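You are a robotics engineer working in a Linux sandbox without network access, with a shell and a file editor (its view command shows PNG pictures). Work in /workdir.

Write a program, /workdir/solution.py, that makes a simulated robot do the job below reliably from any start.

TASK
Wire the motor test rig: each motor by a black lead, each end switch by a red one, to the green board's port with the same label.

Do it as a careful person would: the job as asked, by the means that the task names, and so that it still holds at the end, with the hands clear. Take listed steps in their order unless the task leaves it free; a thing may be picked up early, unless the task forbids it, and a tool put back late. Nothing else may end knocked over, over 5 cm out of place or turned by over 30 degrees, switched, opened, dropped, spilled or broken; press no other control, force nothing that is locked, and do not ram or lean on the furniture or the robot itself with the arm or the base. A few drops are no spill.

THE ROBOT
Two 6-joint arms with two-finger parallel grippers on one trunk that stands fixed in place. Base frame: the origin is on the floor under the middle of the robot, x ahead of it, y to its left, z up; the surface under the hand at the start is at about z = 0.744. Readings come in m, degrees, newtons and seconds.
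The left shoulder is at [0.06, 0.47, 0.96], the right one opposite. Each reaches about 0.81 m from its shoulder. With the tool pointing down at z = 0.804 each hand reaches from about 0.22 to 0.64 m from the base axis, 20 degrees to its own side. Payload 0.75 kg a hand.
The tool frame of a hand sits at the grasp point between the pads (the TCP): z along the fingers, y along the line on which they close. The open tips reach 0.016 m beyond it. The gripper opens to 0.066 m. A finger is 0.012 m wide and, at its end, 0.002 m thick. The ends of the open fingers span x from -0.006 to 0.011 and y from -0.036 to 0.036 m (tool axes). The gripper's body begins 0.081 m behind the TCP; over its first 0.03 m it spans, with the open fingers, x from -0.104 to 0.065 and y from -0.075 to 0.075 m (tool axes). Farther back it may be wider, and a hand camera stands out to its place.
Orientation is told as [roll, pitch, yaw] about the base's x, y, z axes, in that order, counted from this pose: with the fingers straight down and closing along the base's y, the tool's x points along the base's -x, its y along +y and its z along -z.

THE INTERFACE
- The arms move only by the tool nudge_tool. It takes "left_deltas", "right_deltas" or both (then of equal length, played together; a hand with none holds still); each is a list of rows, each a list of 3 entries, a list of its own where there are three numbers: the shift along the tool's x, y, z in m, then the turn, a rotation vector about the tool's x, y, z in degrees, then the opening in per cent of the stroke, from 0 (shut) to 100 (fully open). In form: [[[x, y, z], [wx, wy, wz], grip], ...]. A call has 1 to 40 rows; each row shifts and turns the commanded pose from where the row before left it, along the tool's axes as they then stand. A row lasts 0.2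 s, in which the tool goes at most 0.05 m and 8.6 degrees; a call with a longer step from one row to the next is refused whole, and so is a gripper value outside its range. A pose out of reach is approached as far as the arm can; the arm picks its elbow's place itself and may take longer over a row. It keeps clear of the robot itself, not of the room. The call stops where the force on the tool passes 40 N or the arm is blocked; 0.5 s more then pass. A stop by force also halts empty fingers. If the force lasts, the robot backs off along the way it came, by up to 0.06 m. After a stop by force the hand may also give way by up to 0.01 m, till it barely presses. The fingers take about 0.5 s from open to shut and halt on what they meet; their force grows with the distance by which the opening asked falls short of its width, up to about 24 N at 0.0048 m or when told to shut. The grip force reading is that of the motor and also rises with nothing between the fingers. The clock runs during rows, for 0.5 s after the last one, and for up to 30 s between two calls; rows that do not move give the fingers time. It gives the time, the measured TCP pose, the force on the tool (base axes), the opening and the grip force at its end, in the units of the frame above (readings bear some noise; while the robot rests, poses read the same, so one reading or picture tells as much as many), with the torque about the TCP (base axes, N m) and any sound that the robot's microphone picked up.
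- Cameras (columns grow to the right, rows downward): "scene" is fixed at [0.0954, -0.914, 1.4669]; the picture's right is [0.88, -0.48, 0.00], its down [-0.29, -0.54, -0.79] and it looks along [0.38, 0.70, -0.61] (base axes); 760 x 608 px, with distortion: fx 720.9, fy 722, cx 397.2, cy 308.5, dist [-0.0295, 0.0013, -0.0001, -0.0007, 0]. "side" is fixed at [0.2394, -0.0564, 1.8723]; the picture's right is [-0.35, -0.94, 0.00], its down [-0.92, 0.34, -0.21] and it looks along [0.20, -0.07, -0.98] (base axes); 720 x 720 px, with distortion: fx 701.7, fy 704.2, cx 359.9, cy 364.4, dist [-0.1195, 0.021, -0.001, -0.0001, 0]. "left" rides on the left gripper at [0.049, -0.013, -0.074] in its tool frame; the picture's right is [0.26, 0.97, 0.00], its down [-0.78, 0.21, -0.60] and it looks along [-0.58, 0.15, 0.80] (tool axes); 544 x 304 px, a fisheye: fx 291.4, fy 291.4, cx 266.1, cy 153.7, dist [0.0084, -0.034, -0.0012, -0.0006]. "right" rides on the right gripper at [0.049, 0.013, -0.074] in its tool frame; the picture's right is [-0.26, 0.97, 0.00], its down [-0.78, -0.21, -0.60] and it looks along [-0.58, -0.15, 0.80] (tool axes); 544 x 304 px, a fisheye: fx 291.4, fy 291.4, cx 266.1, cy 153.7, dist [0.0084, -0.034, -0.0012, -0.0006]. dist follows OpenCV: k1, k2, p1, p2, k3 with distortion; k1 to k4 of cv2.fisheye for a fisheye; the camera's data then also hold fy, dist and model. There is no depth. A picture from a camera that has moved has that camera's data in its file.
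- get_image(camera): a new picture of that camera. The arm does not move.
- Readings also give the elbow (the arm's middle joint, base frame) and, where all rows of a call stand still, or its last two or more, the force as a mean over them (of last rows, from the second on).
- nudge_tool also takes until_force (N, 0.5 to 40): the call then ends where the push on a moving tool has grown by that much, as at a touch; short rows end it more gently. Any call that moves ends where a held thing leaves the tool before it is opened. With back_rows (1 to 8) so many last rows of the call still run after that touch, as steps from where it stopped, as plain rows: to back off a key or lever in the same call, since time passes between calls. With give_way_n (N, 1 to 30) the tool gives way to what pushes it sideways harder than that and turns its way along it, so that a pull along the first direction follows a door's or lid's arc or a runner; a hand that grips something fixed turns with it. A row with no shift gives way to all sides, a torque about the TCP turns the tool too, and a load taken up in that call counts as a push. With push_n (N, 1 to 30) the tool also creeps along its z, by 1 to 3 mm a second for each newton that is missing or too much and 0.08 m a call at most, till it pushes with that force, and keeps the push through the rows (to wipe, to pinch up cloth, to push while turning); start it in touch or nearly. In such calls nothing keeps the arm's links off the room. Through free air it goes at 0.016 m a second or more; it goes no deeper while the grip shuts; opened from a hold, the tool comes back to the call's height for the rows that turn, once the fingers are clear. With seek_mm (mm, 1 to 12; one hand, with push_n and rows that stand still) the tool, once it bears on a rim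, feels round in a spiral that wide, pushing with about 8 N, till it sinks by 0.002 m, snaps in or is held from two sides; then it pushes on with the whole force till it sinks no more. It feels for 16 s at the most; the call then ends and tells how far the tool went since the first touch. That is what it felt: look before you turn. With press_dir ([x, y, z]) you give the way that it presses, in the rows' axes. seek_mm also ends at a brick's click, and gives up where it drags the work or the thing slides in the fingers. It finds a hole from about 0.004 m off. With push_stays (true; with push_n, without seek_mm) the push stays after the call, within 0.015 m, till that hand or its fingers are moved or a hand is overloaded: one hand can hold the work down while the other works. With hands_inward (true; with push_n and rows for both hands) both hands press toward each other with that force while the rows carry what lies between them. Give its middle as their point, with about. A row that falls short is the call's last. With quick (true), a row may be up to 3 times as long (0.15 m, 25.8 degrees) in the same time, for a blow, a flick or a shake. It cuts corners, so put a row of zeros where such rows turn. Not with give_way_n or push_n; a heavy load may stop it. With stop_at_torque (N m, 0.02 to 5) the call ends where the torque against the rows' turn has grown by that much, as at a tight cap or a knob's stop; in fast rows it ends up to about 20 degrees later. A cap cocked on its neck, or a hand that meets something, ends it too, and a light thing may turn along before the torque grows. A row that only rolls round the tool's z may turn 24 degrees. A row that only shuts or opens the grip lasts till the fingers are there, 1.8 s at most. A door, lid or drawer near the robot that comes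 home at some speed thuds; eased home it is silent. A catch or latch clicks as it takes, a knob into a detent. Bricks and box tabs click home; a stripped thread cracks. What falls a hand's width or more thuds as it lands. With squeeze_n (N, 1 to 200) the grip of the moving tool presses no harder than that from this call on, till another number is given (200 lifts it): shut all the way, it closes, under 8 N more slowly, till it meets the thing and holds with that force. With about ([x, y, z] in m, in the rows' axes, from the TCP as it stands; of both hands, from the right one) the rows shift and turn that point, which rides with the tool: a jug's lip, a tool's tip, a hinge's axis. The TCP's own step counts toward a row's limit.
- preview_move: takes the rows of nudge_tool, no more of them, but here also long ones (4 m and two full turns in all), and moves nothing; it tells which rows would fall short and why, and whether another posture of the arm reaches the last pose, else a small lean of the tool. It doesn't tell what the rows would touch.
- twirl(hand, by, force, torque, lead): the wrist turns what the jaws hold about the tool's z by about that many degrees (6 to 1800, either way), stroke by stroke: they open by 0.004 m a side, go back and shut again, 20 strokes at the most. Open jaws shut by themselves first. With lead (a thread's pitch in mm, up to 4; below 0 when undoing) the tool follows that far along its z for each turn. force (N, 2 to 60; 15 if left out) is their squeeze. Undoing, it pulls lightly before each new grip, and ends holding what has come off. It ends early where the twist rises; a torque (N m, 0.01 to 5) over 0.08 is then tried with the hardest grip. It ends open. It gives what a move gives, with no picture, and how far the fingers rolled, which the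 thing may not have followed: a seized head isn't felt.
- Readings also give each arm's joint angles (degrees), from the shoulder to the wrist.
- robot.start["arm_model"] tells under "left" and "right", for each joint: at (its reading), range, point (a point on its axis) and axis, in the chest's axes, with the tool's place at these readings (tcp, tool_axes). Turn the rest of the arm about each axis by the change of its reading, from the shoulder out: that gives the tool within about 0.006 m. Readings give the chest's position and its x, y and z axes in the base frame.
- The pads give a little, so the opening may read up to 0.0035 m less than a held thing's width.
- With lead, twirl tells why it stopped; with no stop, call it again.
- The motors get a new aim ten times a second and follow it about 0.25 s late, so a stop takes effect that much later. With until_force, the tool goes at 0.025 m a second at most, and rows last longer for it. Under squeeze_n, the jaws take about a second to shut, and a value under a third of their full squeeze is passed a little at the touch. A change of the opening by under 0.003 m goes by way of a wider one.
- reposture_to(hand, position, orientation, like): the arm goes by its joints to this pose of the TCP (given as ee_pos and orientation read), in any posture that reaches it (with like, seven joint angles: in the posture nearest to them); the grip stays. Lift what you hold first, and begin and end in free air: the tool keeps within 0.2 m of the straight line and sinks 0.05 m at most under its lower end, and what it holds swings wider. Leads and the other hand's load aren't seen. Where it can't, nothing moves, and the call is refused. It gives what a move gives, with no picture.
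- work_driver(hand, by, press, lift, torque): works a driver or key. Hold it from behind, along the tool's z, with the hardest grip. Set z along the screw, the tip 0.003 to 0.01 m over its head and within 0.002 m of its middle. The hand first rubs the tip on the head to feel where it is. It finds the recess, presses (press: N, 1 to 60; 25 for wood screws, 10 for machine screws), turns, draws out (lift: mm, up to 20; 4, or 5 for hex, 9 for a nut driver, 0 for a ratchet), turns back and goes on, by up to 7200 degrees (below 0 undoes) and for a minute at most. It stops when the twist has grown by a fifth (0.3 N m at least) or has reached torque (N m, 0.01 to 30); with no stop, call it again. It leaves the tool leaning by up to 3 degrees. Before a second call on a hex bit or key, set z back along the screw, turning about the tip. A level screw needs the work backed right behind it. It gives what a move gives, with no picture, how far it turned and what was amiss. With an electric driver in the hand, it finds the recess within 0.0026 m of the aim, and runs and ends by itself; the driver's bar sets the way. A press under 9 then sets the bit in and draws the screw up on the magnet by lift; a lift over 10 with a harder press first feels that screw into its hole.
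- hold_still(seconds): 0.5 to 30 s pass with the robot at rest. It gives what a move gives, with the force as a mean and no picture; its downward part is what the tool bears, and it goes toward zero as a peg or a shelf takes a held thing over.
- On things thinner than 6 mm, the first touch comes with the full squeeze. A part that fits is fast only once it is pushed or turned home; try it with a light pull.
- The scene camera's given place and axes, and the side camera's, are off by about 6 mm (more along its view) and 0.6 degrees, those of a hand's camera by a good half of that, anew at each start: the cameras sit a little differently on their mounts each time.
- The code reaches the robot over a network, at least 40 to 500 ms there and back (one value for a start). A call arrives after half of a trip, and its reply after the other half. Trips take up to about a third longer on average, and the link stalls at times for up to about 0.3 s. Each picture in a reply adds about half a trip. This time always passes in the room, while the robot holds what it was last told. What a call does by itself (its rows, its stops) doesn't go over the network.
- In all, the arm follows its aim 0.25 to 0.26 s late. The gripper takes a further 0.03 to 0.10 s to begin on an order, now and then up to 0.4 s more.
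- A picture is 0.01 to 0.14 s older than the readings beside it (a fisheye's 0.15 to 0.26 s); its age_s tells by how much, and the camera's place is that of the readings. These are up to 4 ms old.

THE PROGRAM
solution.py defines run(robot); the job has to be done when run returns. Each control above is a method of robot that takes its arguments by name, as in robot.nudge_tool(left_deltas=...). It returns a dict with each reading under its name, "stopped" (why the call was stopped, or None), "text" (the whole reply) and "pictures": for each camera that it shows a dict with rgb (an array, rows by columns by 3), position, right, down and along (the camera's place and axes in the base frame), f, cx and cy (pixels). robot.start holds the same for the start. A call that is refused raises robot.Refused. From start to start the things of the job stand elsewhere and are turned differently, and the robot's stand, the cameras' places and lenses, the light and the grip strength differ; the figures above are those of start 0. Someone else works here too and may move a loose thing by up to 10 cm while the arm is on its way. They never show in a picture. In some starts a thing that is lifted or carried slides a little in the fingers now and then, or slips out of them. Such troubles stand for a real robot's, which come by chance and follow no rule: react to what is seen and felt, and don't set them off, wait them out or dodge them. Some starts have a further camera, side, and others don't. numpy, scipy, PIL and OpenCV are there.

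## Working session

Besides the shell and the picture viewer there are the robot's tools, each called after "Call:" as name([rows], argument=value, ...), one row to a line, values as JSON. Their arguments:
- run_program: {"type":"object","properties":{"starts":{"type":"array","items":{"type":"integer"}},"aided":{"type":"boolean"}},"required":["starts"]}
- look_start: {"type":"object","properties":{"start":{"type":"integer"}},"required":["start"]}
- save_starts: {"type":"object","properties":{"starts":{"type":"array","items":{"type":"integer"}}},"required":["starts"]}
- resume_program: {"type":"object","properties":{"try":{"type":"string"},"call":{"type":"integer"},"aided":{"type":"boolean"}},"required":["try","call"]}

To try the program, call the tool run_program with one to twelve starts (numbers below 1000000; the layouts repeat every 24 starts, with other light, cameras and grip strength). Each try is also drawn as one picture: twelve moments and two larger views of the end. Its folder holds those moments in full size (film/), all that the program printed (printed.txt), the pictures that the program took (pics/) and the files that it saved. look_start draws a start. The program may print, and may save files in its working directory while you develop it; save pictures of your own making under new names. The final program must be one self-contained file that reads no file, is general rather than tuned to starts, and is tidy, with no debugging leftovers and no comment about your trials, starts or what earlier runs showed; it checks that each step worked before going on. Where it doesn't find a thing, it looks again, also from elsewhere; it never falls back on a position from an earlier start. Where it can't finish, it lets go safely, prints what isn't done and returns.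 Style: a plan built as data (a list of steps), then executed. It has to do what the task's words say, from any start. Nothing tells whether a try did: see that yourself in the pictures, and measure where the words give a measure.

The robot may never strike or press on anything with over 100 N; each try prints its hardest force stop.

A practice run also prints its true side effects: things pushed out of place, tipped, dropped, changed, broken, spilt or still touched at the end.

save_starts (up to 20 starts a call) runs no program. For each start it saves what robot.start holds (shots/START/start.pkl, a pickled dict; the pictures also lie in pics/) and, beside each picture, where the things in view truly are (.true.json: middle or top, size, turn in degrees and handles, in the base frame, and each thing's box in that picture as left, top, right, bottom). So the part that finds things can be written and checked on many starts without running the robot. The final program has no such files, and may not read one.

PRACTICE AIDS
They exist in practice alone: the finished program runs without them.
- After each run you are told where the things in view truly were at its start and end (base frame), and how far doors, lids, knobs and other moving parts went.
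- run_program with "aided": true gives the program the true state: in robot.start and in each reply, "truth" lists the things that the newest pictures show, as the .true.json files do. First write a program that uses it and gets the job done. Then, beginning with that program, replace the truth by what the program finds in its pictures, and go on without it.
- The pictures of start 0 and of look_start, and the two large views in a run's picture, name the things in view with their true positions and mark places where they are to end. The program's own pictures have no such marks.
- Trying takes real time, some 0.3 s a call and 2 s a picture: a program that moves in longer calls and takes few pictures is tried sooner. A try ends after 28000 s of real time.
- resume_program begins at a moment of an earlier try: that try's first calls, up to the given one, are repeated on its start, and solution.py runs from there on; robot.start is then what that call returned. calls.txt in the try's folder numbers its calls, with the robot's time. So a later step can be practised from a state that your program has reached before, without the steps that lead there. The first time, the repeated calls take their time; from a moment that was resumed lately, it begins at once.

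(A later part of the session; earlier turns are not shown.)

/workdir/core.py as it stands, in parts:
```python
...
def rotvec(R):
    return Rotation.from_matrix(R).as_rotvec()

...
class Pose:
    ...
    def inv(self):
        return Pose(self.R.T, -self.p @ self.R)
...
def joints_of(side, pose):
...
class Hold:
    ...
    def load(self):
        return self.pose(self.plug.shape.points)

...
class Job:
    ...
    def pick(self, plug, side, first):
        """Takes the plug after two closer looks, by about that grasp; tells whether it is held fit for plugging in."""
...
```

View /workdir/v/m0.png

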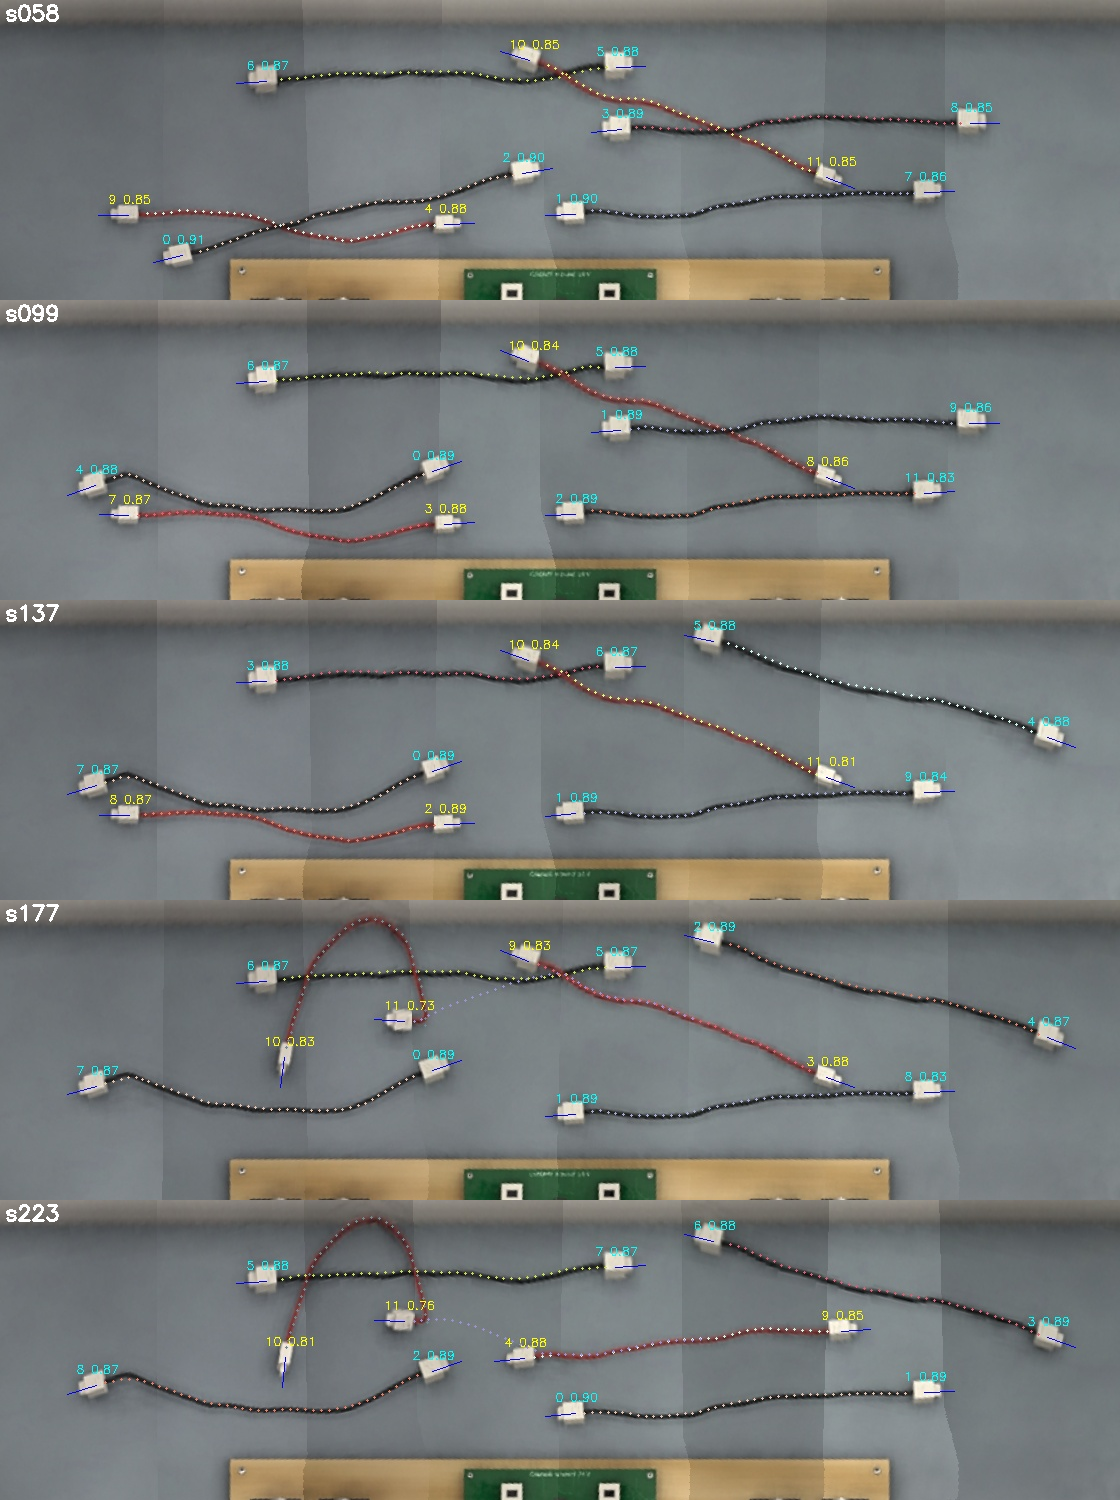

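```bash
cd /workdir; sed -n 186,216p runs/025_start0/log.txt | cut -c1-190; echo; grep -n -B22 "fingers hold no" runs/025_start17/log.txt | cut -c1-190 | head -30; echo;  grep -n -B16 "grip TROUBLE" runs/025_start7/log.txt | cut -c1-190 | head -40
```

```text
    #136 nud l 9  [0.3252, 0.2921, 0.9808] [0.8, 11.0, -3.4] F [1.8, -1.4, -0.5] op 0.0656 q [4.5, 84.4, 26.7] t 360.6
    #137 look l 89 0.95 s0 [ 0.3  0.  -0. ] pinch [ -7.4 469.6 224. ]
   survey s137 views 8 plugs 12 mated 12 wall 0.320 minscore 0.81 norig 0 []
    #138 nud l 13  [0.276, 0.5185, 1.0526] [1.1, 1.2, -3.1] F [1.6, -0.4, 0.8] op 0.0656 q [-1.3, 90.1, -14.6] t 373.6
    #139 nud r 40  [0.5767, -0.2079, 0.8122] [-4.1, 27.1, 171.6] F [-2.1, -2.8, 1.0] op 0.0661 q [-23.4, 36.9, -124.9] t 382.4
    #140 nud r 3  [0.5913, -0.1922, 0.7733] [-0.5, 28.7, 179.5] F [-2.3, -2.6, 1.3] op 0.0661 q [-26.4, 34.7, -128.3] t 383.7
    #141 look r None pinch [277.6  -9.2  21.7]
   break#141 at[267.5  -4. ] from[275.3  13.3] 0.58
   break#141 at[267.5  -4. ] from[259.6 284.1] 1.05
   overlap (r[279.6  31.7   5.6]h70,B[259.1 293.9   5.6]h93) -1.00
< choose (r[115.7 116.    5.4]h-87,5,right,Gs88t0c1.8,None)
> #141 pick(r[115.7 116.    5.4]h-87,right,Gs88t0c1.8) 
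    #142 nud r 18  [0.4375, -0.0586, 0.8195] [-0.6, 0.7, 93.5] F [-1.7, -2.6, 0.2] op 0.0449 q [-1.0, 73.9, -45.5] t 388.4
    #143 look r 61 0.90 s2 [0.9 0.4 0.4] pinch [114.1 116.9  61.3]
   rest#143 r[115.4 116.2   4.9]h-86 tilt[-4.7 -4. ] moved[-0.1  0.3 -1.3] sc 0.86
    #144 nud r 6  [0.4358, -0.0556, 0.7772] [-2.9, 3.9, 93.6] F [-2.9, -4.2, 0.7] op 0.0449 q [-5.1, 70.4, -42.5] t 390.9
     err [-1.4 -1.2 -3.7] goal [115.2 120.9  23.7]
    #145 look r 26 0.93 s1 [ 0.7 -0.   0.5] pinch [113.7 119.6  19.7]
   rest#145 r[115.2 116.3   4.8]h-86 tilt[-1.2 -3.2] moved[-0.1  0.1  0.1] sc 0.80
    #146 nud r 4  [0.4377, -0.0542, 0.7586] [0.7, 4.2, 94.3] F [-3.7, -4.1, 1.1] op 0.027 q [-2.6, 74.3, -44.9] t 393.0
    #147 nud r 3  [0.4388, -0.0547, 0.7583] [0.3, 4.3, 94.4] F [3.2, 3.3, -0.9] op 0.027 q [-3.0, 74.0, -44.9] t 394.3
    #148 nud r 3  [0.4385, -0.0554, 0.7583] [0.2, 4.3, 94.1] F [2.3, 3.3, -2.1] op 0.027 q [-3.1, 73.6, -44.6] t 395.5
    #149 nud r 3  [0.4368, -0.0544, 0.7588] [0.7, 4.0, 94.0] F [0.8, 1.2, -2.4] op 0.027 q [-2.5, 73.8, -44.6] t 396.8
     err [-1.3 -0.5 -2.4] goal [114.9 121.    3.6]
    #150 nud r 4  [0.4387, -0.0533, 0.7608] [0.1, 3.7, 94.1] F [2.6, 4.4, -0.3] op 0.0122 q [-2.7, 73.4, -44.6] t 398.5
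    #151 nud r 5  [0.4385, -0.054, 0.8012] [0.5, 4.2, 94.2] F [0.4, -0.1, -1.2] op 0.0122 q [-2.7, 78.9, -45.0] t 400.2
< #151 grip TROUBLE the fingers hold no plug
< #151 pick TROUBLE the fingers hold no plug
> #151 lay_out(5,None) 
    #152 rep r 0  [0.4392, -0.0541, 0.8025] [0.4, 4.2, 94.2] F [-0.2, -0.1, 0.5] op 0.0122 q [-2.9, 79.0, -45.0] t 403.2
    #153 nud r 40  [0.46, 0.0594, 1.1233] [6.3, -54.9, 51.6] F [2.7, 1.8, -0.1] op 0.0122 q [9.7, 45.3, -7.3] t 412.0

79-    #63 nud r 9  [0.5379, -0.3449, 0.7776] [1.4, 30.2, 93.2] F [-4.7, -2.0, 1.2] op 0.0658 q [-28.3, 74.9, -56.2] t 156.2
80-    #64 look r None pinch [ 212.7 -126.9   25.2]
81-   break#64 at[ 214.7 -112.8] from[264.   28.1] 1.34
82-   break#64 at[ 214.7 -112.8] from[187.    3.9] 0.05
83-   overlap (r[268.   46.7   5.7]h70,B[181.3  21.5   5.3]h102) 1.00
84-< choose (B[228.1 413.1   5.1]h71,6,left,Gm90t0c0.0,r[158.4 331.7   5.4]h83)
85-> #64 pick(B[228.1 413.1   5.1]h71,left,Gm90t0c0.0) 
86-    #65 nud r 22  [0.2834, -0.5173, 1.0518] [-1.2, -0.3, 3.2] F [2.4, 0.3, 1.7] op 0.0658 q [-1.1, 88.4, -14.2] t 161.7
87-    #66 nud l 24  [0.5455, 0.1786, 0.8187] [3.1, 2.1, -109.8] F [-4.7, 2.8, 0.2] op 0.0453 q [-2.9, 70.7, -77.1] t 167.2
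88-    #67 look l None pinch [222.9 414.4  61.1]
89-   rest#67 B[228.4 414.3   3.8]h69 tilt[ 3.1 -3.3] moved[ 0.5  1.1 -2.2] sc 0.87
90-    #68 nud l 6  [0.5461, 0.1791, 0.7746] [3.3, -2.7, -111.5] F [-1.3, 0.3, 1.1] op 0.0453 q [2.4, 63.6, -82.3] t 169.6
91-     err [-4.8  0.4 -5.2] goal [228.2 413.6  22.4]
92-    #69 look l None pinch [222.9 413.4  17.7]
93-   rest#69 B[228.  414.4   4.5]h69 tilt[ 1.7 -4.6] moved[-0.3  0.1  0.5] sc 0.80
94-    #70 nud l 4  [0.5463, 0.1798, 0.757] [2.1, -4.0, -112.1] F [-3.0, 1.7, 1.2] op 0.0309 q [4.1, 63.8, -84.3] t 171.5
95-    #71 nud l 3  [0.5478, 0.1795, 0.7567] [1.8, -3.9, -112.2] F [-5.0, 2.5, 0.8] op 0.0311 q [4.0, 64.7, -84.3] t 172.7
96-    #72 nud l 3  [0.5481, 0.1791, 0.7587] [1.7, -3.9, -112.2] F [-1.6, 0.9, -0.4] op 0.0311 q [4.0, 65.1, -84.3] t 174.0
97-    #73 nud l 3  [0.5516, 0.1785, 0.7592] [2.7, -3.6, -112.4] F [4.3, -1.7, -1.6] op 0.0311 q [3.6, 64.3, -84.3] t 175.2
98-     err [ 0.9 -0.6 -1.3] goal [227.8 413.7   3.1]
99-    #74 nud l 4  [0.5513, 0.1786, 0.7596] [2.6, -3.6, -112.4] F [1.3, -0.8, -1.0] op 0.0157 q [3.6, 64.4, -84.3] t 176.8
100-    #75 nud l 5  [0.5507, 0.1785, 0.7989] [1.9, -3.6, -112.5] F [-0.1, 0.2, -1.4] op 0.0157 q [3.5, 69.9, -84.1] t 178.4
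101:< #75 grip TROUBLE the fingers hold no plug
102:< #75 pick TROUBLE the fingers hold no plug
--
338-    #237 look r 114 0.86 s0 [-0.  -0.2  0.3] pinch [  -7.1 -470.3  224.2]
339-    #238 nud r 12  [0.2811, -0.5199, 1.0517] [-1.3, -0.3, 2.7] F [2.0, -1.1, 1.7] op 0.0656 q [-1.2, 88.5, -14.4] t 535.8
340-    #239 nud l 20  [0.3244, 0.1065, 0.9781] [0.5, 9.8, -0.6] F [-2.6, 2.2, -0.9] op 0.0659 q [7.2, 89.8, 49.7] t 540.5
341-    #240 look l 216 0.80 s0 [-0.  -0.4 -0.2] pinch [ -6.3 339.1 223.1]
342-    #241 nud l 9  [0.327, 0.2387, 0.9768] [0.6, 10.1, -0.3] F [3.1, -2.3, 1.1] op 0.0659 q [5.7, 83.3, 36.2] t 543.3

55-    #48 look l 96 0.96 s0 [-0.4  0.6  0.4] pinch [ -3.3 471.2 225.2]
56-   survey s048 views 8 plugs 12 mated 12 wall 0.322 minscore 0.82 norig 0 []
57-< choose (r[126.   94.1   5.6]h-91,5,right,Gm70t0c1.4,None)
58-> #48 pick(r[126.   94.1   5.6]h-91,right,Gm70t0c1.4) 
59-    #49 nud l 10  [0.2769, 0.515, 1.0537] [0.2, 1.2, -2.2] F [1.7, 0.0, 0.4] op 0.066 q [-0.5, 90.5, -13.6] t 132.3
60-    #50 nud r 27  [0.4474, 0.0021, 0.8115] [2.9, 17.5, -90.6] F [-3.4, -3.8, 0.5] op 0.0452 q [11.2, 56.9, 133.7] t 138.5
61-    #51 look r 121 0.82 s1 [-0.   1.1  0.1] pinch [124.2  88.7  60.7]
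62-   rest#51 r[123.5  94.3   5.1]h-91 tilt[ 0.7 -0.1] moved[-2.4  0.3 -0.4] sc 0.81
63-    #52 nud r 6  [0.4431, 0.0069, 0.7595] [-0.5, 17.9, -92.2] F [-3.5, -3.2, 0.8] op 0.0452 q [14.6, 54.8, 132.4] t 141.1
64-     err [ -2.3  -0.7 -14.4] goal [123.5  94.9  23.6]
65-    #53 look r 30 0.77 s2 [0.5 0.9 0.2] pinch [119.5  93.4   9. ]
66-   rest#53 r[123.4  94.    5.3]h-91 tilt[0.4 0.4] moved[-0.  -0.1  0.2] sc 0.80
67-    #54 nud r 3  [0.4459, 0.0078, 0.753] [0.4, 18.1, -91.8] F [-3.8, -3.7, 3.2] op 0.0211 q [14.3, 53.7, 132.0] t 143.0
68-     err [ 0.9  0.1 -1.3] goal [123.4  94.6   3.8]
69-    #55 nud r 4  [0.4477, 0.0087, 0.7531] [0.8, 18.4, -91.7] F [0.1, 0.4, 1.1] op 0.0121 q [14.2, 53.1, 132.0] t 144.8
70-    #56 nud r 5  [0.443, 0.004, 0.7785] [-0.5, 17.0, -91.9] F [0.4, 1.8, -1.6] op 0.0121 q [13.5, 57.7, 133.1] t 146.5
71:< #56 grip TROUBLE the fingers hold no plug
--
348-   survey s237 views 8 plugs 9 mated 6 wall 0.320 minscore 0.74 norig 0 [(5, 'r[202.3 167.3   5.4]h78'), (7, 'B[167.5   7.5   6.3]h-71'), (4, 'r[  90.6 -182.6    6. ]h-117')]
349-> #237 pick(B[167.5   7.5   6.3]h-71,right,Gs88t20c4.6) 
350-    #238 nud r 25  [0.4886, -0.0664, 0.8216] [-3.8, 0.3, 127.3] F [0.4, 0.7, 0.6] op 0.0447 q [-0.8, 74.9, -83.7] t 560.0
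351-    #239 look r 87 0.71 s3 [ 1.2  0.  -0.2] pinch [164.7  11.5  66.9]
352-   rest#239 B[165.5   8.    6.8]h-65 tilt[-2.5 -6.9] moved[-1.   1.   0.2] sc 0.86
353-    #240 nud r 6  [0.4817, -0.0643, 0.7778] [-3.5, -1.1, 134.2] F [0.6, 0.6, 0.5] op 0.0447 q [1.2, 69.1, -91.0] t 562.6
354-     err [-3.   0.9 -2.4] goal [163.6  12.   25.8]
355-    #241 look r 48 0.72 s2 [ 0.9  0.3 -0.4] pinch [158.5  13.7  23.8]
356-   rest#241 B[165.9   7.4   8.1]h-65 tilt[ -2.5 -14.4] moved[ 0.3 -0.3  0. ] sc 0.84
357-    #242 nud r 4  [0.4868, -0.0697, 0.7618] [-5.9, -8.3, 134.8] F [3.4, 3.7, -0.7] op 0.0378 q [9.6, 63.7, -98.1] t 564.7
358-    #243 nud r 3  [0.4814, -0.0642, 0.7621] [-5.9, -8.6, 135.4] F [2.0, 1.4, -1.2] op 0.0378 q [10.0, 63.8, -98.1] t 566.0
359-    #244 nud r 3  [0.4822, -0.0675, 0.7592] [-5.8, -8.6, 135.0] F [4.0, 4.3, -1.2] op 0.0378 q [10.0, 63.3, -98.1] t 567.4
360-    #245 nud r 3  [0.4862, -0.0659, 0.762] [-6.6, -8.2, 135.2] F [1.5, 1.6, 0.0] op 0.0378 q [9.7, 63.0, -98.1] t 568.7
361-     err [1.5 1.9 0.9] goal [164.   11.5   7.7]
362-    #246 nud r 4  [0.4861, -0.0656, 0.7624] [-6.7, -8.5, 135.0] F [0.9, 1.4, 0.7] op 0.0162 q [10.0, 63.0, -98.1] t 570.4
363-    #247 nud r 5  [0.4849, -0.0684, 0.7965] [-5.5, -8.6, 135.1] F [0.2, -0.7, -2.2] op 0.0162 q [9.7, 68.4, -97.6] t 572.2
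364:< #247 grip TROUBLE the fingers hold no plug
```

```bash
cd /workdir; sed -n 1,75p parts/p1_base.py; sed -n 150,155p runs/025_start0/calls.txt | cut -c1-600; ls runs/025_start0 | grep -v '^p[0-9]\|^d[0-9]'
```

```text
import collections
import contextlib
import functools
import itertools
import math

import cv2
import numpy as np
from scipy.spatial import cKDTree
from scipy.spatial.transform import Rotation

UP = np.array([0.0, 0.0, 1.0])
TABLE_Z = 0.74

def unit(v):
    v = np.asarray(v, float)
    return v / (np.sqrt((v * v).sum(-1, keepdims=True)) + 1e-12)

def cross(a, b):
    a, b = np.asarray(a, float), np.asarray(b, float)
    return a[..., [1, 2, 0]] * b[..., [2, 0, 1]] - a[..., [2, 0, 1]] * b[..., [1, 2, 0]]

def turn(vector):
    return Rotation.from_rotvec(vector).as_matrix()

def about(axis, degrees):
    c, s = math.cos(math.radians(degrees)), math.sin(math.radians(degrees))
    R, i, j = np.eye(3), (axis + 1) % 3, (axis + 2) % 3
    R[i, i], R[i, j], R[j, i], R[j, j] = c, -s, s, c
    return R

def rotvec(R):
    return Rotation.from_matrix(R).as_rotvec()

def wrapped(degrees):
    return (degrees + 180) % 360 - 180

def bearing(v):
    return math.degrees(math.atan2(v[1], v[0]))

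def angle(a, b):
    return float(np.degrees(np.arccos(np.clip(unit(a) @ unit(b), -1, 1))))

def cheapest(options):
    return min(options, key=lambda option: option[0])

class Pose:
    """A rigid frame: rotation R and origin p."""
    def __init__(self, R=np.eye(3), p=(0, 0, 0)):
        self.R, self.p = np.array(R, float), np.array(p, float)
    def __matmul__(self, other):
        return Pose(self.R @ other.R, self(other.p))
    def __call__(self, points):
        return np.asarray(points) @ self.R.T + self.p
    @property
    def inv(self):
        return Pose(self.R.T, -self.p @ self.R)
    def shifted(self, shift):
        return Pose(self.R, self.p + shift)
    def turned(self, R, centre):
        return Pose(R @ self.R, R @ (self.p - centre) + centre)

DOWN = np.diag([-1.0, 1.0, -1.0])
def tool(yaw=0.0, lean=0.0):
    """Tool axes; lean > 0 lowers the hand camera's side."""
    return about(2, yaw) @ about(1, -lean) @ DOWN

# ---------------------------------------------------------------- pictures
class View:
    def __init__(self, picture):
        self.rgb = picture["rgb"]
        self.img = cv2.GaussianBlur(self.rgb.astype(np.float32), (0, 0), 0.7)
        u, _, v = np.linalg.svd(np.column_stack([picture["right"], picture["down"], picture["along"]]))
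        self.pose = Pose(u @ v, picture["position"])
        self.f = np.array([picture["f"], picture.get("fy", picture["f"])])
150 398.5 s nudge_tool
151 400.2 s nudge_tool
152 403.2 s reposture_to
153 412.0 s nudge_tool
154 412.1 s get_image
155 413.1 s reposture_to
calls.txt
end_scene.jpg
end_side.jpg
film
film.png
h075.jpg
h114.jpg
h153.jpg
h200.jpg
h244.jpg
log.txt
pics
printed.txt
s058.jpg
s058.pkl
s099.jpg
s099.pkl
s137.jpg
s137.pkl
s177.jpg
s177.pkl
s223.jpg
s223.pkl
solution.py
st040.pkl
st082.pkl
st120.pkl
st159.pkl
st206.pkl
```

```bash
cd /workdir; python3 - <<'E'
import pickle,glob,numpy as np,core
from core import *
np.set_printoptions(precision=2,suppress=True,linewidth=200)
for s in (0,17,7,22,1,14):
  for f in sorted(glob.glob(f'runs/025_start{s}/st*.pkl'))[:5]:
    d=pickle.load(open(f,'rb'))
    for side,a in d['arms'].items():
        lag=a['aim'].inv@a['read']
        print(f[9:],side[0],(a['aim'].p-a['read'].p)*1000,f'{np.degrees(np.linalg.norm(rotvec(lag.R))):.1f}',joints_of(side,a['aim'])-joints_of(side,a['read']),'slack',a['slack'][:,:3].ravel())
E
```

```text
start0/st040.pkl l [3.68 4.3  4.2 ] 1.2 [ 1.    0.06 -0.86 -0.1  -0.41  1.01] slack [ 0.25 -0.35 -0.1  -0.2  -1.1  -0.7 ]
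start0/st040.pkl r [2.6 3.2 5.5] 0.9 [ 0.02 -0.61 -0.41  0.02  0.09 -0.1 ] slack [ 0.37  0.39 -0.14 -0.2  -1.35 -0.7 ]
start0/st082.pkl l [ 9.87 -7.28 19.85] 3.0 [-0.27 -1.87 -1.12 -0.09  0.04  0.1 ] slack [ 0.31 -0.39 -0.03 -0.29 -1.1  -0.91]
start0/st082.pkl r [-0.1  -0.82  3.27] 1.0 [-0.17 -0.57 -0.19 -0.04 -0.1   0.28] slack [ 0.37  0.39 -0.14 -0.2  -1.35 -0.7 ]
start0/st120.pkl l [-0.06  1.53  3.89] 1.0 [ 0.47 -0.63 -0.28 -0.09 -0.1   0.63] slack [ 0.31 -0.39 -0.03 -0.29 -1.1  -0.91]
start0/st120.pkl r [ 9.64 -6.62 22.73] 2.7 [-0.23 -1.84 -1.39 -0.07  0.52 -0.03] slack [ 0.27 -0.09 -0.58 -0.4  -1.6  -1.26]
start0/st159.pkl l [0.91 1.93 4.97] 1.0 [ 0.53 -0.42 -0.64 -0.09  0.07  0.68] slack [ 0.31 -0.39 -0.03 -0.29 -1.1  -0.91]
start0/st159.pkl r [0. 0. 0.] 0.0 [0. 0. 0. 0. 0. 0.] slack [ 0.21 -0.78 -0.53 -0.32 -2.28 -0.78]
start0/st206.pkl l [1.6  2.04 4.43] 1.5 [ 0.4  -0.43 -0.53  0.04 -0.25 -0.46] slack [ 0.31 -0.39 -0.03 -0.29 -1.1  -0.91]
start0/st206.pkl r [ 6.83  9.16 26.61] 3.1 [ 0.44 -2.16 -1.16 -0.24  0.22  0.42] slack [ 0.71 -0.39 -0.59 -0.28 -2.28 -0.78]
start17/st039.pkl l [4.72 0.82 5.71] 1.3 [-0.24  0.04 -1.1   0.22 -0.24 -0.29] slack [ 0.25 -0.35 -0.1  -0.2  -1.1  -0.7 ]
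start17/st039.pkl r [3.2 2.7 6.9] 1.0 [-0.07 -0.91 -0.45  0.19  0.38 -0.58] slack [ 0.17  0.32  0.22 -0.45 -1.1  -0.7 ]
start17/st084.pkl l [ 8.66 -5.66 21.83] 3.0 [-0.16 -2.09 -0.74 -0.19 -0.13  0.54] slack [ 0.23 -0.28  0.04 -0.45 -1.85 -1.9 ]
start17/st084.pkl r [-1.57 -1.4   3.4 ] 1.0 [-0.51 -0.86  0.01  0.1  -0.06 -0.25] slack [ 0.17  0.32  0.22 -0.45 -1.1  -0.7 ]
start17/st119.pkl l [-1.02  2.18  2.15] 1.1 [ 0.79 -0.84  0.23 -0.22 -0.47  0.84] slack [ 0.23 -0.28  0.04 -0.45 -1.85 -1.9 ]
start17/st119.pkl r [10.99 -0.6  17.28] 2.5 [-0.35 -1.77 -1.   -0.05  0.29 -0.1 ] slack [ 0.21 -0.34 -0.01 -0.36 -1.1  -1.03]
start17/st171.pkl l [-0.27  2.35  2.06] 1.3 [ 0.72 -0.83  0.24 -0.14 -0.7   0.97] slack [ 0.23 -0.28  0.04 -0.45 -1.85 -1.9 ]
start17/st171.pkl r [6.62 2.24 6.39] 1.0 [-0.31 -0.27 -1.09  0.06  0.35 -0.42] slack [ 0.11 -0.55  0.49 -0.53 -1.64 -0.34]
start17/st225.pkl l [-1.4   3.02  2.59] 1.3 [ 1.1  -0.98  0.25 -0.32 -0.51  1.17] slack [ 0.23 -0.28  0.04 -0.45 -1.85 -1.9 ]
start17/st225.pkl r [6.02 3.41 7.22] 1.1 [-0.3  -0.13 -1.25 -0.02  0.29 -0.27] slack [ 0.43 -0.29  0.08 -0.17 -1.5  -0.72]
start7/st031.pkl l [3.09 0.99 5.76] 1.3 [ 0.3  -0.24 -0.94 -0.23 -0.09  0.08] slack [ 0.25 -0.35 -0.1  -0.2  -1.1  -0.7 ]
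start7/st031.pkl r [ 4.01 10.33 17.24] 2.6 [ 0.15 -1.64 -0.99  0.25  0.04 -0.29] slack [ 0.3   0.62  0.22 -0.2  -1.1  -0.7 ]
start7/st064.pkl l [-0.29  1.54  2.25] 0.7 [ 0.44 -0.49 -0.07 -0.04 -0.17  0.61] slack [ 0.25 -0.35 -0.1  -0.2  -1.1  -0.7 ]
start7/st064.pkl r [ 8.93  1.18 15.28] 2.4 [-0.29 -1.75 -0.41  0.28 -0.17 -0.14] slack [ 0.3  -0.3   0.01 -0.54 -1.1  -0.84]
start7/st116.pkl l [-0.72  0.89  1.89] 0.8 [ 0.4  -0.63  0.1  -0.16 -0.25  0.4 ] slack [ 0.25 -0.35 -0.1  -0.2  -1.1  -0.7 ]
start7/st116.pkl r [5.29 3.36 8.45] 1.3 [-0.23 -0.51 -0.9  -0.06  0.15  0.04] slack [ 0.48 -0.34 -0.01 -0.25 -1.83 -1.01]
start7/st165.pkl l [-0.71  0.74  1.64] 0.8 [ 0.27 -0.63  0.16 -0.06 -0.31  0.48] slack [ 0.25 -0.35 -0.1  -0.2  -1.1  -0.7 ]
start7/st165.pkl r [4.86 2.2  9.72] 1.2 [-0.46 -0.48 -1.04  0.33  0.22 -0.63] slack [ 0.69 -0.48 -0.25 -0.12 -2.01 -1.11]
start7/st220.pkl l [ 4.89 -4.5   7.15] 1.4 [ 0.31 -0.33 -1.01 -0.22 -0.03  0.21] slack [ 0.18 -0.3   0.31 -0.58 -1.6  -0.64]
start7/st220.pkl r [-1.66 -1.13  3.21] 1.1 [-0.37 -0.94  0.09  0.01 -0.14  0.08] slack [ 0.69 -0.48 -0.25 -0.12 -2.01 -1.11]
start22/st040.pkl l [3.19 2.97 4.58] 1.6 [ 0.68 -0.34 -0.61 -0.12 -0.6   0.83] slack [ 0.25 -0.35 -0.1  -0.2  -1.1  -0.7 ]
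start22/st040.pkl r [ 9.42  5.24 18.74] 2.5 [-0.57 -1.89 -0.9   0.34  0.22 -0.66] slack [ 0.12  0.62  0.15 -0.7  -1.35 -0.95]
start22/st080.pkl l [-0.23 -0.07  4.17] 1.1 [-0.1  -0.76 -0.22  0.11 -0.06  0.02] slack [ 0.25 -0.35 -0.1  -0.2  -1.1  -0.7 ]
start22/st080.pkl r [0. 0. 0.] 0.0 [0. 0. 0. 0. 0. 0.] slack [ 0.26 -0.4  -0.38 -0.7  -1.78 -1.16]
start22/st118.pkl l [-3.38  1.14  2.66] 1.0 [ 0.52 -1.26  0.45 -0.07 -0.17  0.46] slack [ 0.25 -0.35 -0.1  -0.2  -1.1  -0.7 ]
start22/st118.pkl r [ 8.61  6.96 23.15] 2.8 [ 0.28 -2.04 -1.21  0.    0.52 -0.24] slack [ 0.33 -0.46  0.06 -0.23 -1.86 -0.5 ]
start22/st222.pkl l [-1.02  0.81  2.23] 1.1 [ 0.31 -0.89  0.25 -0.06 -0.44  0.27] slack [ 0.25 -0.35 -0.1  -0.2  -1.1  -0.7 ]
start22/st222.pkl r [0. 0. 0.] 0.0 [0. 0. 0. 0. 0. 0.] slack [ 0.26 -0.41 -0.22 -0.36 -1.63 -0.82]
start22/st277.pkl l [ 0.44 -0.85  2.9 ] 0.9 [-0.22 -0.54 -0.14 -0.02 -0.18 -0.16] slack [ 0.25 -0.35 -0.1  -0.2  -1.1  -0.7 ]
start22/st277.pkl r [7.38 2.71 8.99] 1.4 [-0.38 -0.38 -1.21  0.09  0.26 -0.08] slack [ 0.35 -0.38  0.48 -0.4  -1.93 -0.67]
start1/st040.pkl l [-0.34  1.83  2.11] 1.2 [ 0.62 -0.8   0.18 -0.16 -0.6   0.37] slack [ 0.25 -0.35 -0.1  -0.2  -1.1  -0.7 ]
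start1/st040.pkl r [ 7.07  8.33 13.47] 2.1 [ 0.24 -1.27 -1.21  0.12  0.4  -0.41] slack [ 0.53  0.65 -0.02 -0.2  -1.1  -0.99]
start1/st079.pkl l [ 9.65 -1.55 19.28] 2.4 [ 0.05 -1.86 -0.88 -0.05  0.34 -0.15] slack [ 0.3  -0.24 -0.1  -0.2  -1.1  -1.09]
start1/st079.pkl r [-0.51 -1.62  3.36] 1.0 [-0.43 -0.69 -0.1   0.01 -0.19 -0.23] slack [ 0.53  0.65 -0.02 -0.2  -1.1  -0.99]
start1/st177.pkl l [-0.31  0.64  3.08] 1.1 [ 0.11 -0.76 -0.03  0.08 -0.28  0.22] slack [ 0.3  -0.24 -0.1  -0.2  -1.1  -1.09]
start1/st177.pkl r [0. 0. 0.] 0.0 [0. 0. 0. 0. 0. 0.] slack [ 0.5  -0.66  0.02 -0.62 -1.83 -0.69]
start14/st031.pkl l [5.   2.56 5.17] 1.2 [ 0.65  0.25 -1.21 -0.24 -0.24  0.54] slack [ 0.25 -0.35 -0.1  -0.2  -1.1  -0.7 ]
start14/st031.pkl r [ 3.27 10.   17.92] 2.5 [ 0.3  -1.8  -0.85  0.01  0.14 -0.03] slack [ 0.54  0.59  0.15 -0.2  -1.1  -0.66]
start14/st067.pkl l [0. 0. 0.] 0.0 [0. 0. 0. 0. 0. 0.] slack [ 0.25 -0.71  0.39 -0.54 -1.22 -0.7 ]
start14/st067.pkl r [-0.78  1.45  3.84] 1.2 [ 0.04 -0.96  0.    0.32 -0.16 -0.07] slack [ 0.54  0.59  0.15 -0.2  -1.1  -0.66]
start14/st104.pkl l [0.09 1.43 2.3 ] 1.1 [ 0.45 -0.63  0.   -0.09 -0.44  0.34] slack [ 0.25 -0.71  0.39 -0.54 -1.22 -0.7 ]
start14/st104.pkl r [ 9.63  4.11 22.49] 2.7 [ 0.18 -1.95 -1.03  0.12  0.25  0.26] slack [ 0.5  -0.02 -0.12 -0.15 -1.3  -1.07]
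start14/st145.pkl l [-1.87  1.81  1.94] 1.2 [ 0.64 -1.11  0.43 -0.09 -0.57  0.74] slack [ 0.25 -0.71  0.39 -0.54 -1.22 -0.7 ]
start14/st145.pkl r [ 9.62 -1.57 19.35] 2.6 [ 0.24 -1.93 -0.81  0.13  0.15 -0.07] slack [ 0.39 -0.46 -0.2  -0.25 -1.88 -1.09]
start14/st178.pkl l [-1.45  1.06  3.05] 1.1 [ 0.44 -0.96  0.11 -0.11 -0.24  0.36] slack [ 0.25 -0.71  0.39 -0.54 -1.22 -0.7 ]
start14/st178.pkl r [0. 0. 0.] 0.0 [0. 0. 0. 0. 0. 0.] slack [ 0.82 -0.58 -0.2  -0.25 -1.88 -0.82]
```

```bash
cd /workdir; grep -n -A26 "#294 pick" runs/025_start22/log.txt | cut -c1-190; python3 - <<'E'
import cv2,glob,numpy as np
fs=['runs/025_start22/s294.jpg']+sorted(glob.glob(f'runs/025_start14/s*.jpg'))[1:6]
ims=[cv2.imread(f)[:300] for f in fs]
for im,f in zip(ims,fs): cv2.putText(im,f[9:-4],(5,20),0,0.7,(255,255,255),2)
cv2.imwrite(f'v/m14.png',np.vstack(ims))
E
```

```text
426:> #294 pick(r[ 103.6 -398.4    6.8]h112,right,Gs63t0c0.0) 
427-    #295 nud l 12  [0.2822, 0.5182, 1.0519] [-0.6, -0.2, 0.6] F [2.2, 0.0, 1.0] op 0.0658 q [0.6, 89.0, -12.2] t 713.9
428-    #296 nud r 18  [0.485, -0.5484, 0.8178] [-3.6, 25.7, -69.3] F [1.0, -0.4, 1.5] op 0.0452 q [17.6, 78.7, 43.5] t 718.3
429-    #297 look r None pinch [ 106.5 -406.2   67.2]
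430-   rest#297 re[ 104.  -397.3    7.1]h110 tilt[-7.   2.8] moved[0.7 1.2 0.6] sc 0.81
431-    #298 nud r 6  [0.4837, -0.5446, 0.7722] [-7.3, 27.9, -73.3] F [-3.7, 0.7, 1.1] op 0.0452 q [18.4, 77.3, 45.4] t 721.0
432-     err [-1.8  1.7 -2.3] goal [ 105.8 -402.5   25.3]
433-    #299 look r None pinch [ 105.  -401.8   22.6]
434-   rest#299 re[ 104.4 -397.2    6.5]h111 tilt[-2.5 -1.7] moved[ 0.2  0.1 -1.3] sc 0.71
435-    #300 nud r 4  [0.4806, -0.545, 0.754] [-2.8, 23.8, -69.3] F [3.8, -0.9, -0.8] op 0.0271 q [18.0, 68.1, 41.4] t 723.3
436-    #301 nud r 3  [0.487, -0.5458, 0.7568] [-1.8, 23.3, -69.5] F [-1.8, -0.3, 1.4] op 0.027 q [18.4, 67.7, 41.6] t 724.7
437-    #302 nud r 3  [0.4856, -0.5456, 0.7554] [-2.0, 23.4, -69.6] F [1.5, -0.5, 0.1] op 0.027 q [18.3, 67.5, 41.7] t 726.0
438-     err [ 0.5  0.2 -0.5] goal [ 106.3 -402.4    5.2]
439-    #303 nud r 4  [0.4843, -0.5454, 0.7549] [-2.1, 23.4, -69.6] F [3.5, -1.4, 1.0] op 0.01 q [18.3, 67.5, 41.7] t 727.8
440-    #304 nud r 5  [0.4809, -0.5449, 0.7934] [-2.6, 23.8, -69.6] F [4.4, -1.7, -1.4] op 0.01 q [17.6, 72.2, 43.1] t 729.5
441-   grasp right swing63 tw0 roll-3 op 0.01
442-< pick False
443-> #304 lay_out(4,None) 
444-    #305 nud r 4  [0.4831, -0.5463, 0.7856] [-2.1, 23.1, -69.4] F [-3.1, 0.9, 0.8] op 0.01 q [17.6, 70.6, 42.7] t 735.5
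445-    #306 nud r 5  [0.4846, -0.5455, 0.7549] [-2.1, 23.4, -69.5] F [-3.3, 1.3, 1.9] op 0.01 q [18.3, 67.5, 41.5] t 737.3
446-     err [ 0.3 -0.1 -1. ] goal [ 105.4 -402.     5.2]
447-    #307 nud r 3 {'squeeze_n': 200} [0.4851, -0.5454, 0.7552] [-1.8, 23.4, -69.5] F [-3.0, 0.8, 1.3] op 0.0358 q [18.5, 67.4, 41.4] t 738.9
448-    #308 nud r 6  [0.4826, -0.5441, 0.7945] [-2.5, 24.2, -69.4] F [1.4, 1.0, -1.4] op 0.0358 q [18.0, 72.8, 42.8] t 740.8
449-   lane [ 135.  -210.1  135.1  129.9]
450-> #308 advance(4) t=741 real=1007 filled=[5]
451-    #309 nud r 24  [0.3751, -0.065, 0.9753] [0.1, 8.4, -0.7] F [-4.1, -3.7, -0.2] op 0.0658 q [6.6, 97.7, 50.8] t 746.5
452-    #310 look r 611 0.89 s0 [ 0.2 -0.  -0.2] pinch [ -4.6  60.1 222.5]
```

View /workdir/v/m14.png

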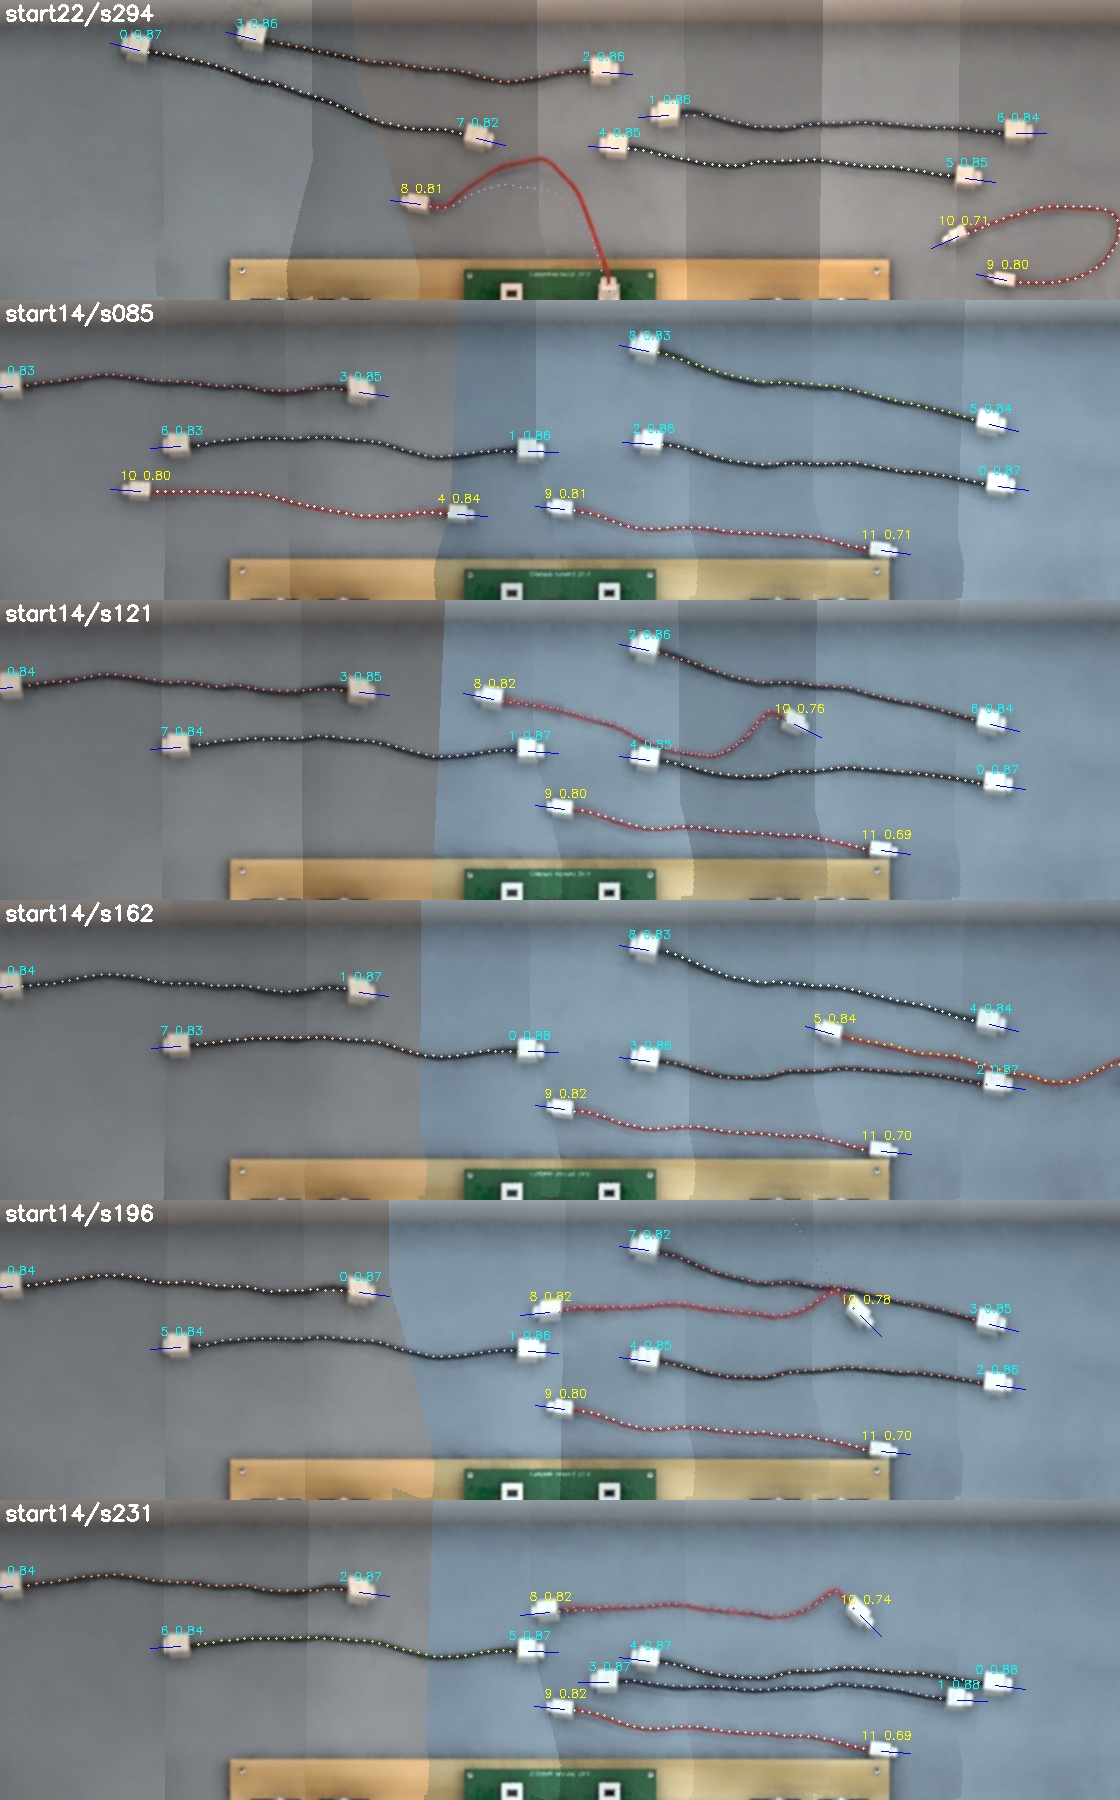

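```bash
cd /workdir; for f in runs/02[01245]*/log.txt; do n=$(grep -c "pick(" $f); e=$(grep "grasp \(left\|right\)" $f | awk '{print $NF}' | awk '$1<0.0112 && $1>0.008' | wc -l); echo -n "$(basename $(dirname $f)):$n/$e "; done; echo; python3 stats.py 024 | cut -c1-230 | head -70
```

```text
020_start0:14/0 020_start1:15/0 020_start2:12/0 020_start3:14/0 020_start4:14/3 020_start5:14/1 021_start0:6/1 021_start1:8/0 021_start11:9/0 021_start14:12/1 021_start17:4/0 021_start22:6/0 021_start3:5/0 021_start4:9/0 021_start6:12/1 021_start7:2/0 021_start8:15/2 021_start9:15/2 022_start7:0/0 024_start0:13/0 024_start1:18/1 024_start17:18/2 024_start22:25/6 024_start4:22/5 024_start7:20/0 025_start0:6/0 025_start1:3/0 025_start14:9/0 025_start17:7/0 025_start22:9/5 025_start7:6/0 
== runs/024_start0/log.txt
#30 P5: s047 v8 n12/12 TOP pick B211,-60h94None R90
#70 P5: s087 v8 n12/12 pick r163,-266h-1105 R61 63/18/78 58/17/53 snap[0,1,-5]
#121 P4: s138 v8 n11/10 TOP pick B85,378h102None L90
#153 P4: s170 v8 n11/10 pick r116,116h-87None R90
#186 P4: s203 v8 n11/8 pick r139,182h964 R61 61/15/79 60/15/45 54/14/45 58/14/51 61/14/50 59/14/57 61/13/45 63/13/49 60/12/49 63/12/46 ! the plug doesn't snap into the port
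#287 P4: s304 v8 n11/10 pick r182,-82h-82None R90
#319 P4: s336 v8 n11/8 TOP pick r162,56h-94None ! the fingers hold no plug
#354 P4: s386 v15 n10/8 pick r133,184h1094 R61 60/16/71 61/16/47 54/15/47 56/14/54 snap[0,1,-4]
#430 P11: s447 v8 n10/8 pick r196,-146h-9511 R61 63/19/77 65/19/42 55/18/45 MISS[-13,-2,-21] 61/14/57 MISS[-3,-4,-5] 59/11/45 58/11/44 MISS[-3,1,-5] 50/9/35 50/10/35 MISS[-12,-7,-6] 17/11/44 30/-2/47 ! the plug doesn't snap into t
#523 P11: s540 v8 n10/8 pick r172,-168h-9411 R61 62/15/73 59/15/43 77/8/43 snap[0,0,-4]
#568 P10: s585 v8 n8/6 pick r282,49h4710 R55 55/21/77 55/21/38 64/21/39 snap[0,2,-4]
#616 P7: s648 v15 n8/8 pick B183,405h837 L61 62/18/80 63/18/56 snap[0,2,-6]
#681 P2: s698 v8 n6/4 pick B162,7h-802 R61 61/14/77 61/14/62 60/13/60 59/12/59 59/12/49 63/12/53 49/9/40 59/11/49 ! the plug doesn't snap into the port
== runs/024_start1/log.txt
#30 P5: s047 v8 n12/12 pick r154,-258h-1125 R61 62/18/77 59/17/57 snap[0,1,-5]
#81 P4: s098 v8 n11/10 TOP pick B163,265h87None L-123
#119 P4: s136 v8 n11/10 pick r96,-14h-109None R-70
#153 P4: s170 v8 n11/10 pick r172,156h924 R61 61/15/79 57/15/48 58/15/48 snap[0,0,-5]
#203 P11: s220 v8 n10/6 pick r150,-161h-10611 R61 61/17/80 61/17/67 23/15/67 snap[1,-1,-4]
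#264 P10: s281 v8 n9/8 pick r284,67h4610 R58 56/17/81 57/16/45 58/16/45 snap[0,0,-4]
#309 P7: s326 v8 n8/8 pick B267,320h1167 L-125
#344 P7: s362 v8 n8/8 pick B167,266h1067 R62 63/17/81 62/17/44 56/17/42 snap[0,1,-5]
#394 P2: s411 v8 n7/6 pick B132,-15h-872 R61 64/21/80 63/21/64 MISS[9,2,-14] 44/18/41 16/12/47 44/15/43 44/15/44 54/15/44 59/15/46 ! the plug sits badly in the fingers
#476 P2: s493 v8 n7/6 pick B164,-18h-642 R61 62/16/78 61/15/62 60/14/53 MISS[-6,-2,-8] 49/11/44 58/12/47 MISS[2,2,-6] 33/9/39 28/0/46 ! the plug sits badly in the fingers
#556 P2: s573 v8 n7/6 pick B210,29h-382 R83 80/20/79 82/20/60 ! the plug lies too flat in the fingers
#592 P2: s609 v8 n7/6 pick B243,75h-532 R90
#628 P2: s645 v8 n7/6 pick B233,64h-412 R-90
#663 P2: s680 v8 n7/6 DRAW POP#691 L35 CHECK[4,5,10,11]
#712 P7: s729 v8 n8/8 pick B184,111h-113None R-124
#750 P7: s767 v8 n8/8 TOP pick B156,63h-109None R90
#789 P7: s806 v8 n8/8 pick B130,138h1667 R64 69/17/81 73/18/45 61/16/48 58/14/61 snap[-1,0,-4]
#856 P2: s873 v8 n7/6 pick B147,-8h-782 ! the fingers hold no plug
== runs/024_start17/log.txt
#30 P5: s047 v8 n12/12 TOP pick B108,85h-111None R90
#67 P5: s084 v8 n12/12 pick r119,14h-975 R61 61/16/76 58/15/53 snap[0,0,-4]
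#116 P4: s133 v8 n11/10 TOP pick B75,-160,z15h145None R90
#151 P4: s168 v8 n11/10 TOP pick B181,21h103None R90
#184 P4: s201 v8 n11/10 pick r268,46h724 R61 60/16/83 58/16/51 snap[0,1,-4]
#231 P11: s248 v8 n10/8 pick r137,-160h-7911 R61 60/17/80 62/17/73 33/15/70 snap[0,-1,-4]
#289 P10: s306 v8 n9/8 pick r142,194h8910 R61 59/15/76 57/15/40 35/12/42 snap[-1,0,-4]
#335 P7: s352 v8 n8/8 pick B203,278h847 R57 55/15/78 59/15/43 32/13/43 snap[-1,1,-5]
#380 P2: s397 v8 n7/6 pick B142,-8h-852 R61 59/15/81 59/15/62 snap[0,0,-4]
#428 P8: s445 v8 n6/6 pick Be221,-264,z10h488 R-90
#460 P8: s477 v8 n6/6 pick Be173,-230,z10h68 R-90
#492 P8: s509 v8 n6/6 pick B202,-199h104None R126
#527 P8: s544 v8 n6/6 pick B242,-426h-938 R61 67/17/77 64/17/67 21/17/54 snap[2,0,-3]
#588 P1: s605 v8 n5/4 pick B216,-56h611 R61 62/17/81 64/17/64 snap[0,0,-4]
#633 P6: s665 v15 n2/2 pick B286,278h906 ! the plug can't be reached
#670 P6: s702 v15 n2/2 pick B289,-71h-906 R-123
#720 P6: s752 v15 n2/2 pick B282,243h596 R58 57/15/82 58/16/42 58/15/42 snap[0,1,-5]
#789 P0: s806 v8 n1/0 pick B182,83h-700 R61 61/15/77 61/15/56 snap[1,-1,-5]
#837 P9: s869 v15 n0/0 ! no lead can be taken
#869 P9: s901 v15 n0/0 ! no lead can be taken
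#901 P9: s933 v15 n0/0 ! no lead can be taken
== runs/024_start22/log.txt
#31 P5: s048 v8 n12/12 pick r124,386h90None L90
#61 P5: s078 v8 n12/12 pick r126,84h-915 R-110
#93 P5: s110 v8 n12/12 TOP pick r155,-124h47None R90
#131 P5: s148 v8 n12/8 pick r143,27h88None R70
#167 P5: s184 v8 n12/12 pick r185,-157h-655 R61 59/17/73 64/16/48 64/16/48 snap[0,0,-4]
#216 P4: s233 v8 n11/10 TOP pick B191,-57h87None R90
#257 P4: s289 v15 n10/6 pick r114,-396h-754 R90
#311 P4: s343 v15 n11/8 TOP pick r120,-429h149None R90
#365 P4: s382 v8 n11/8 TOP pick B128,-467h-124None R90
#403 P4: s420 v8 n11/8 TOP pick B128,-494h-116None R90
#444 P4: s461 v8 n11/8 TOP pick r185,-485h-1214 R90
#479 P4: s511 v15 n11/8 TOP pick r118,-449h1434 R90
#534 P4: s551 v8 n11/6 TOP pick r123,-462h1484 R90
#570 P4: s587 v8 n11/8 TOP pick r227,-242h1174 R90
```

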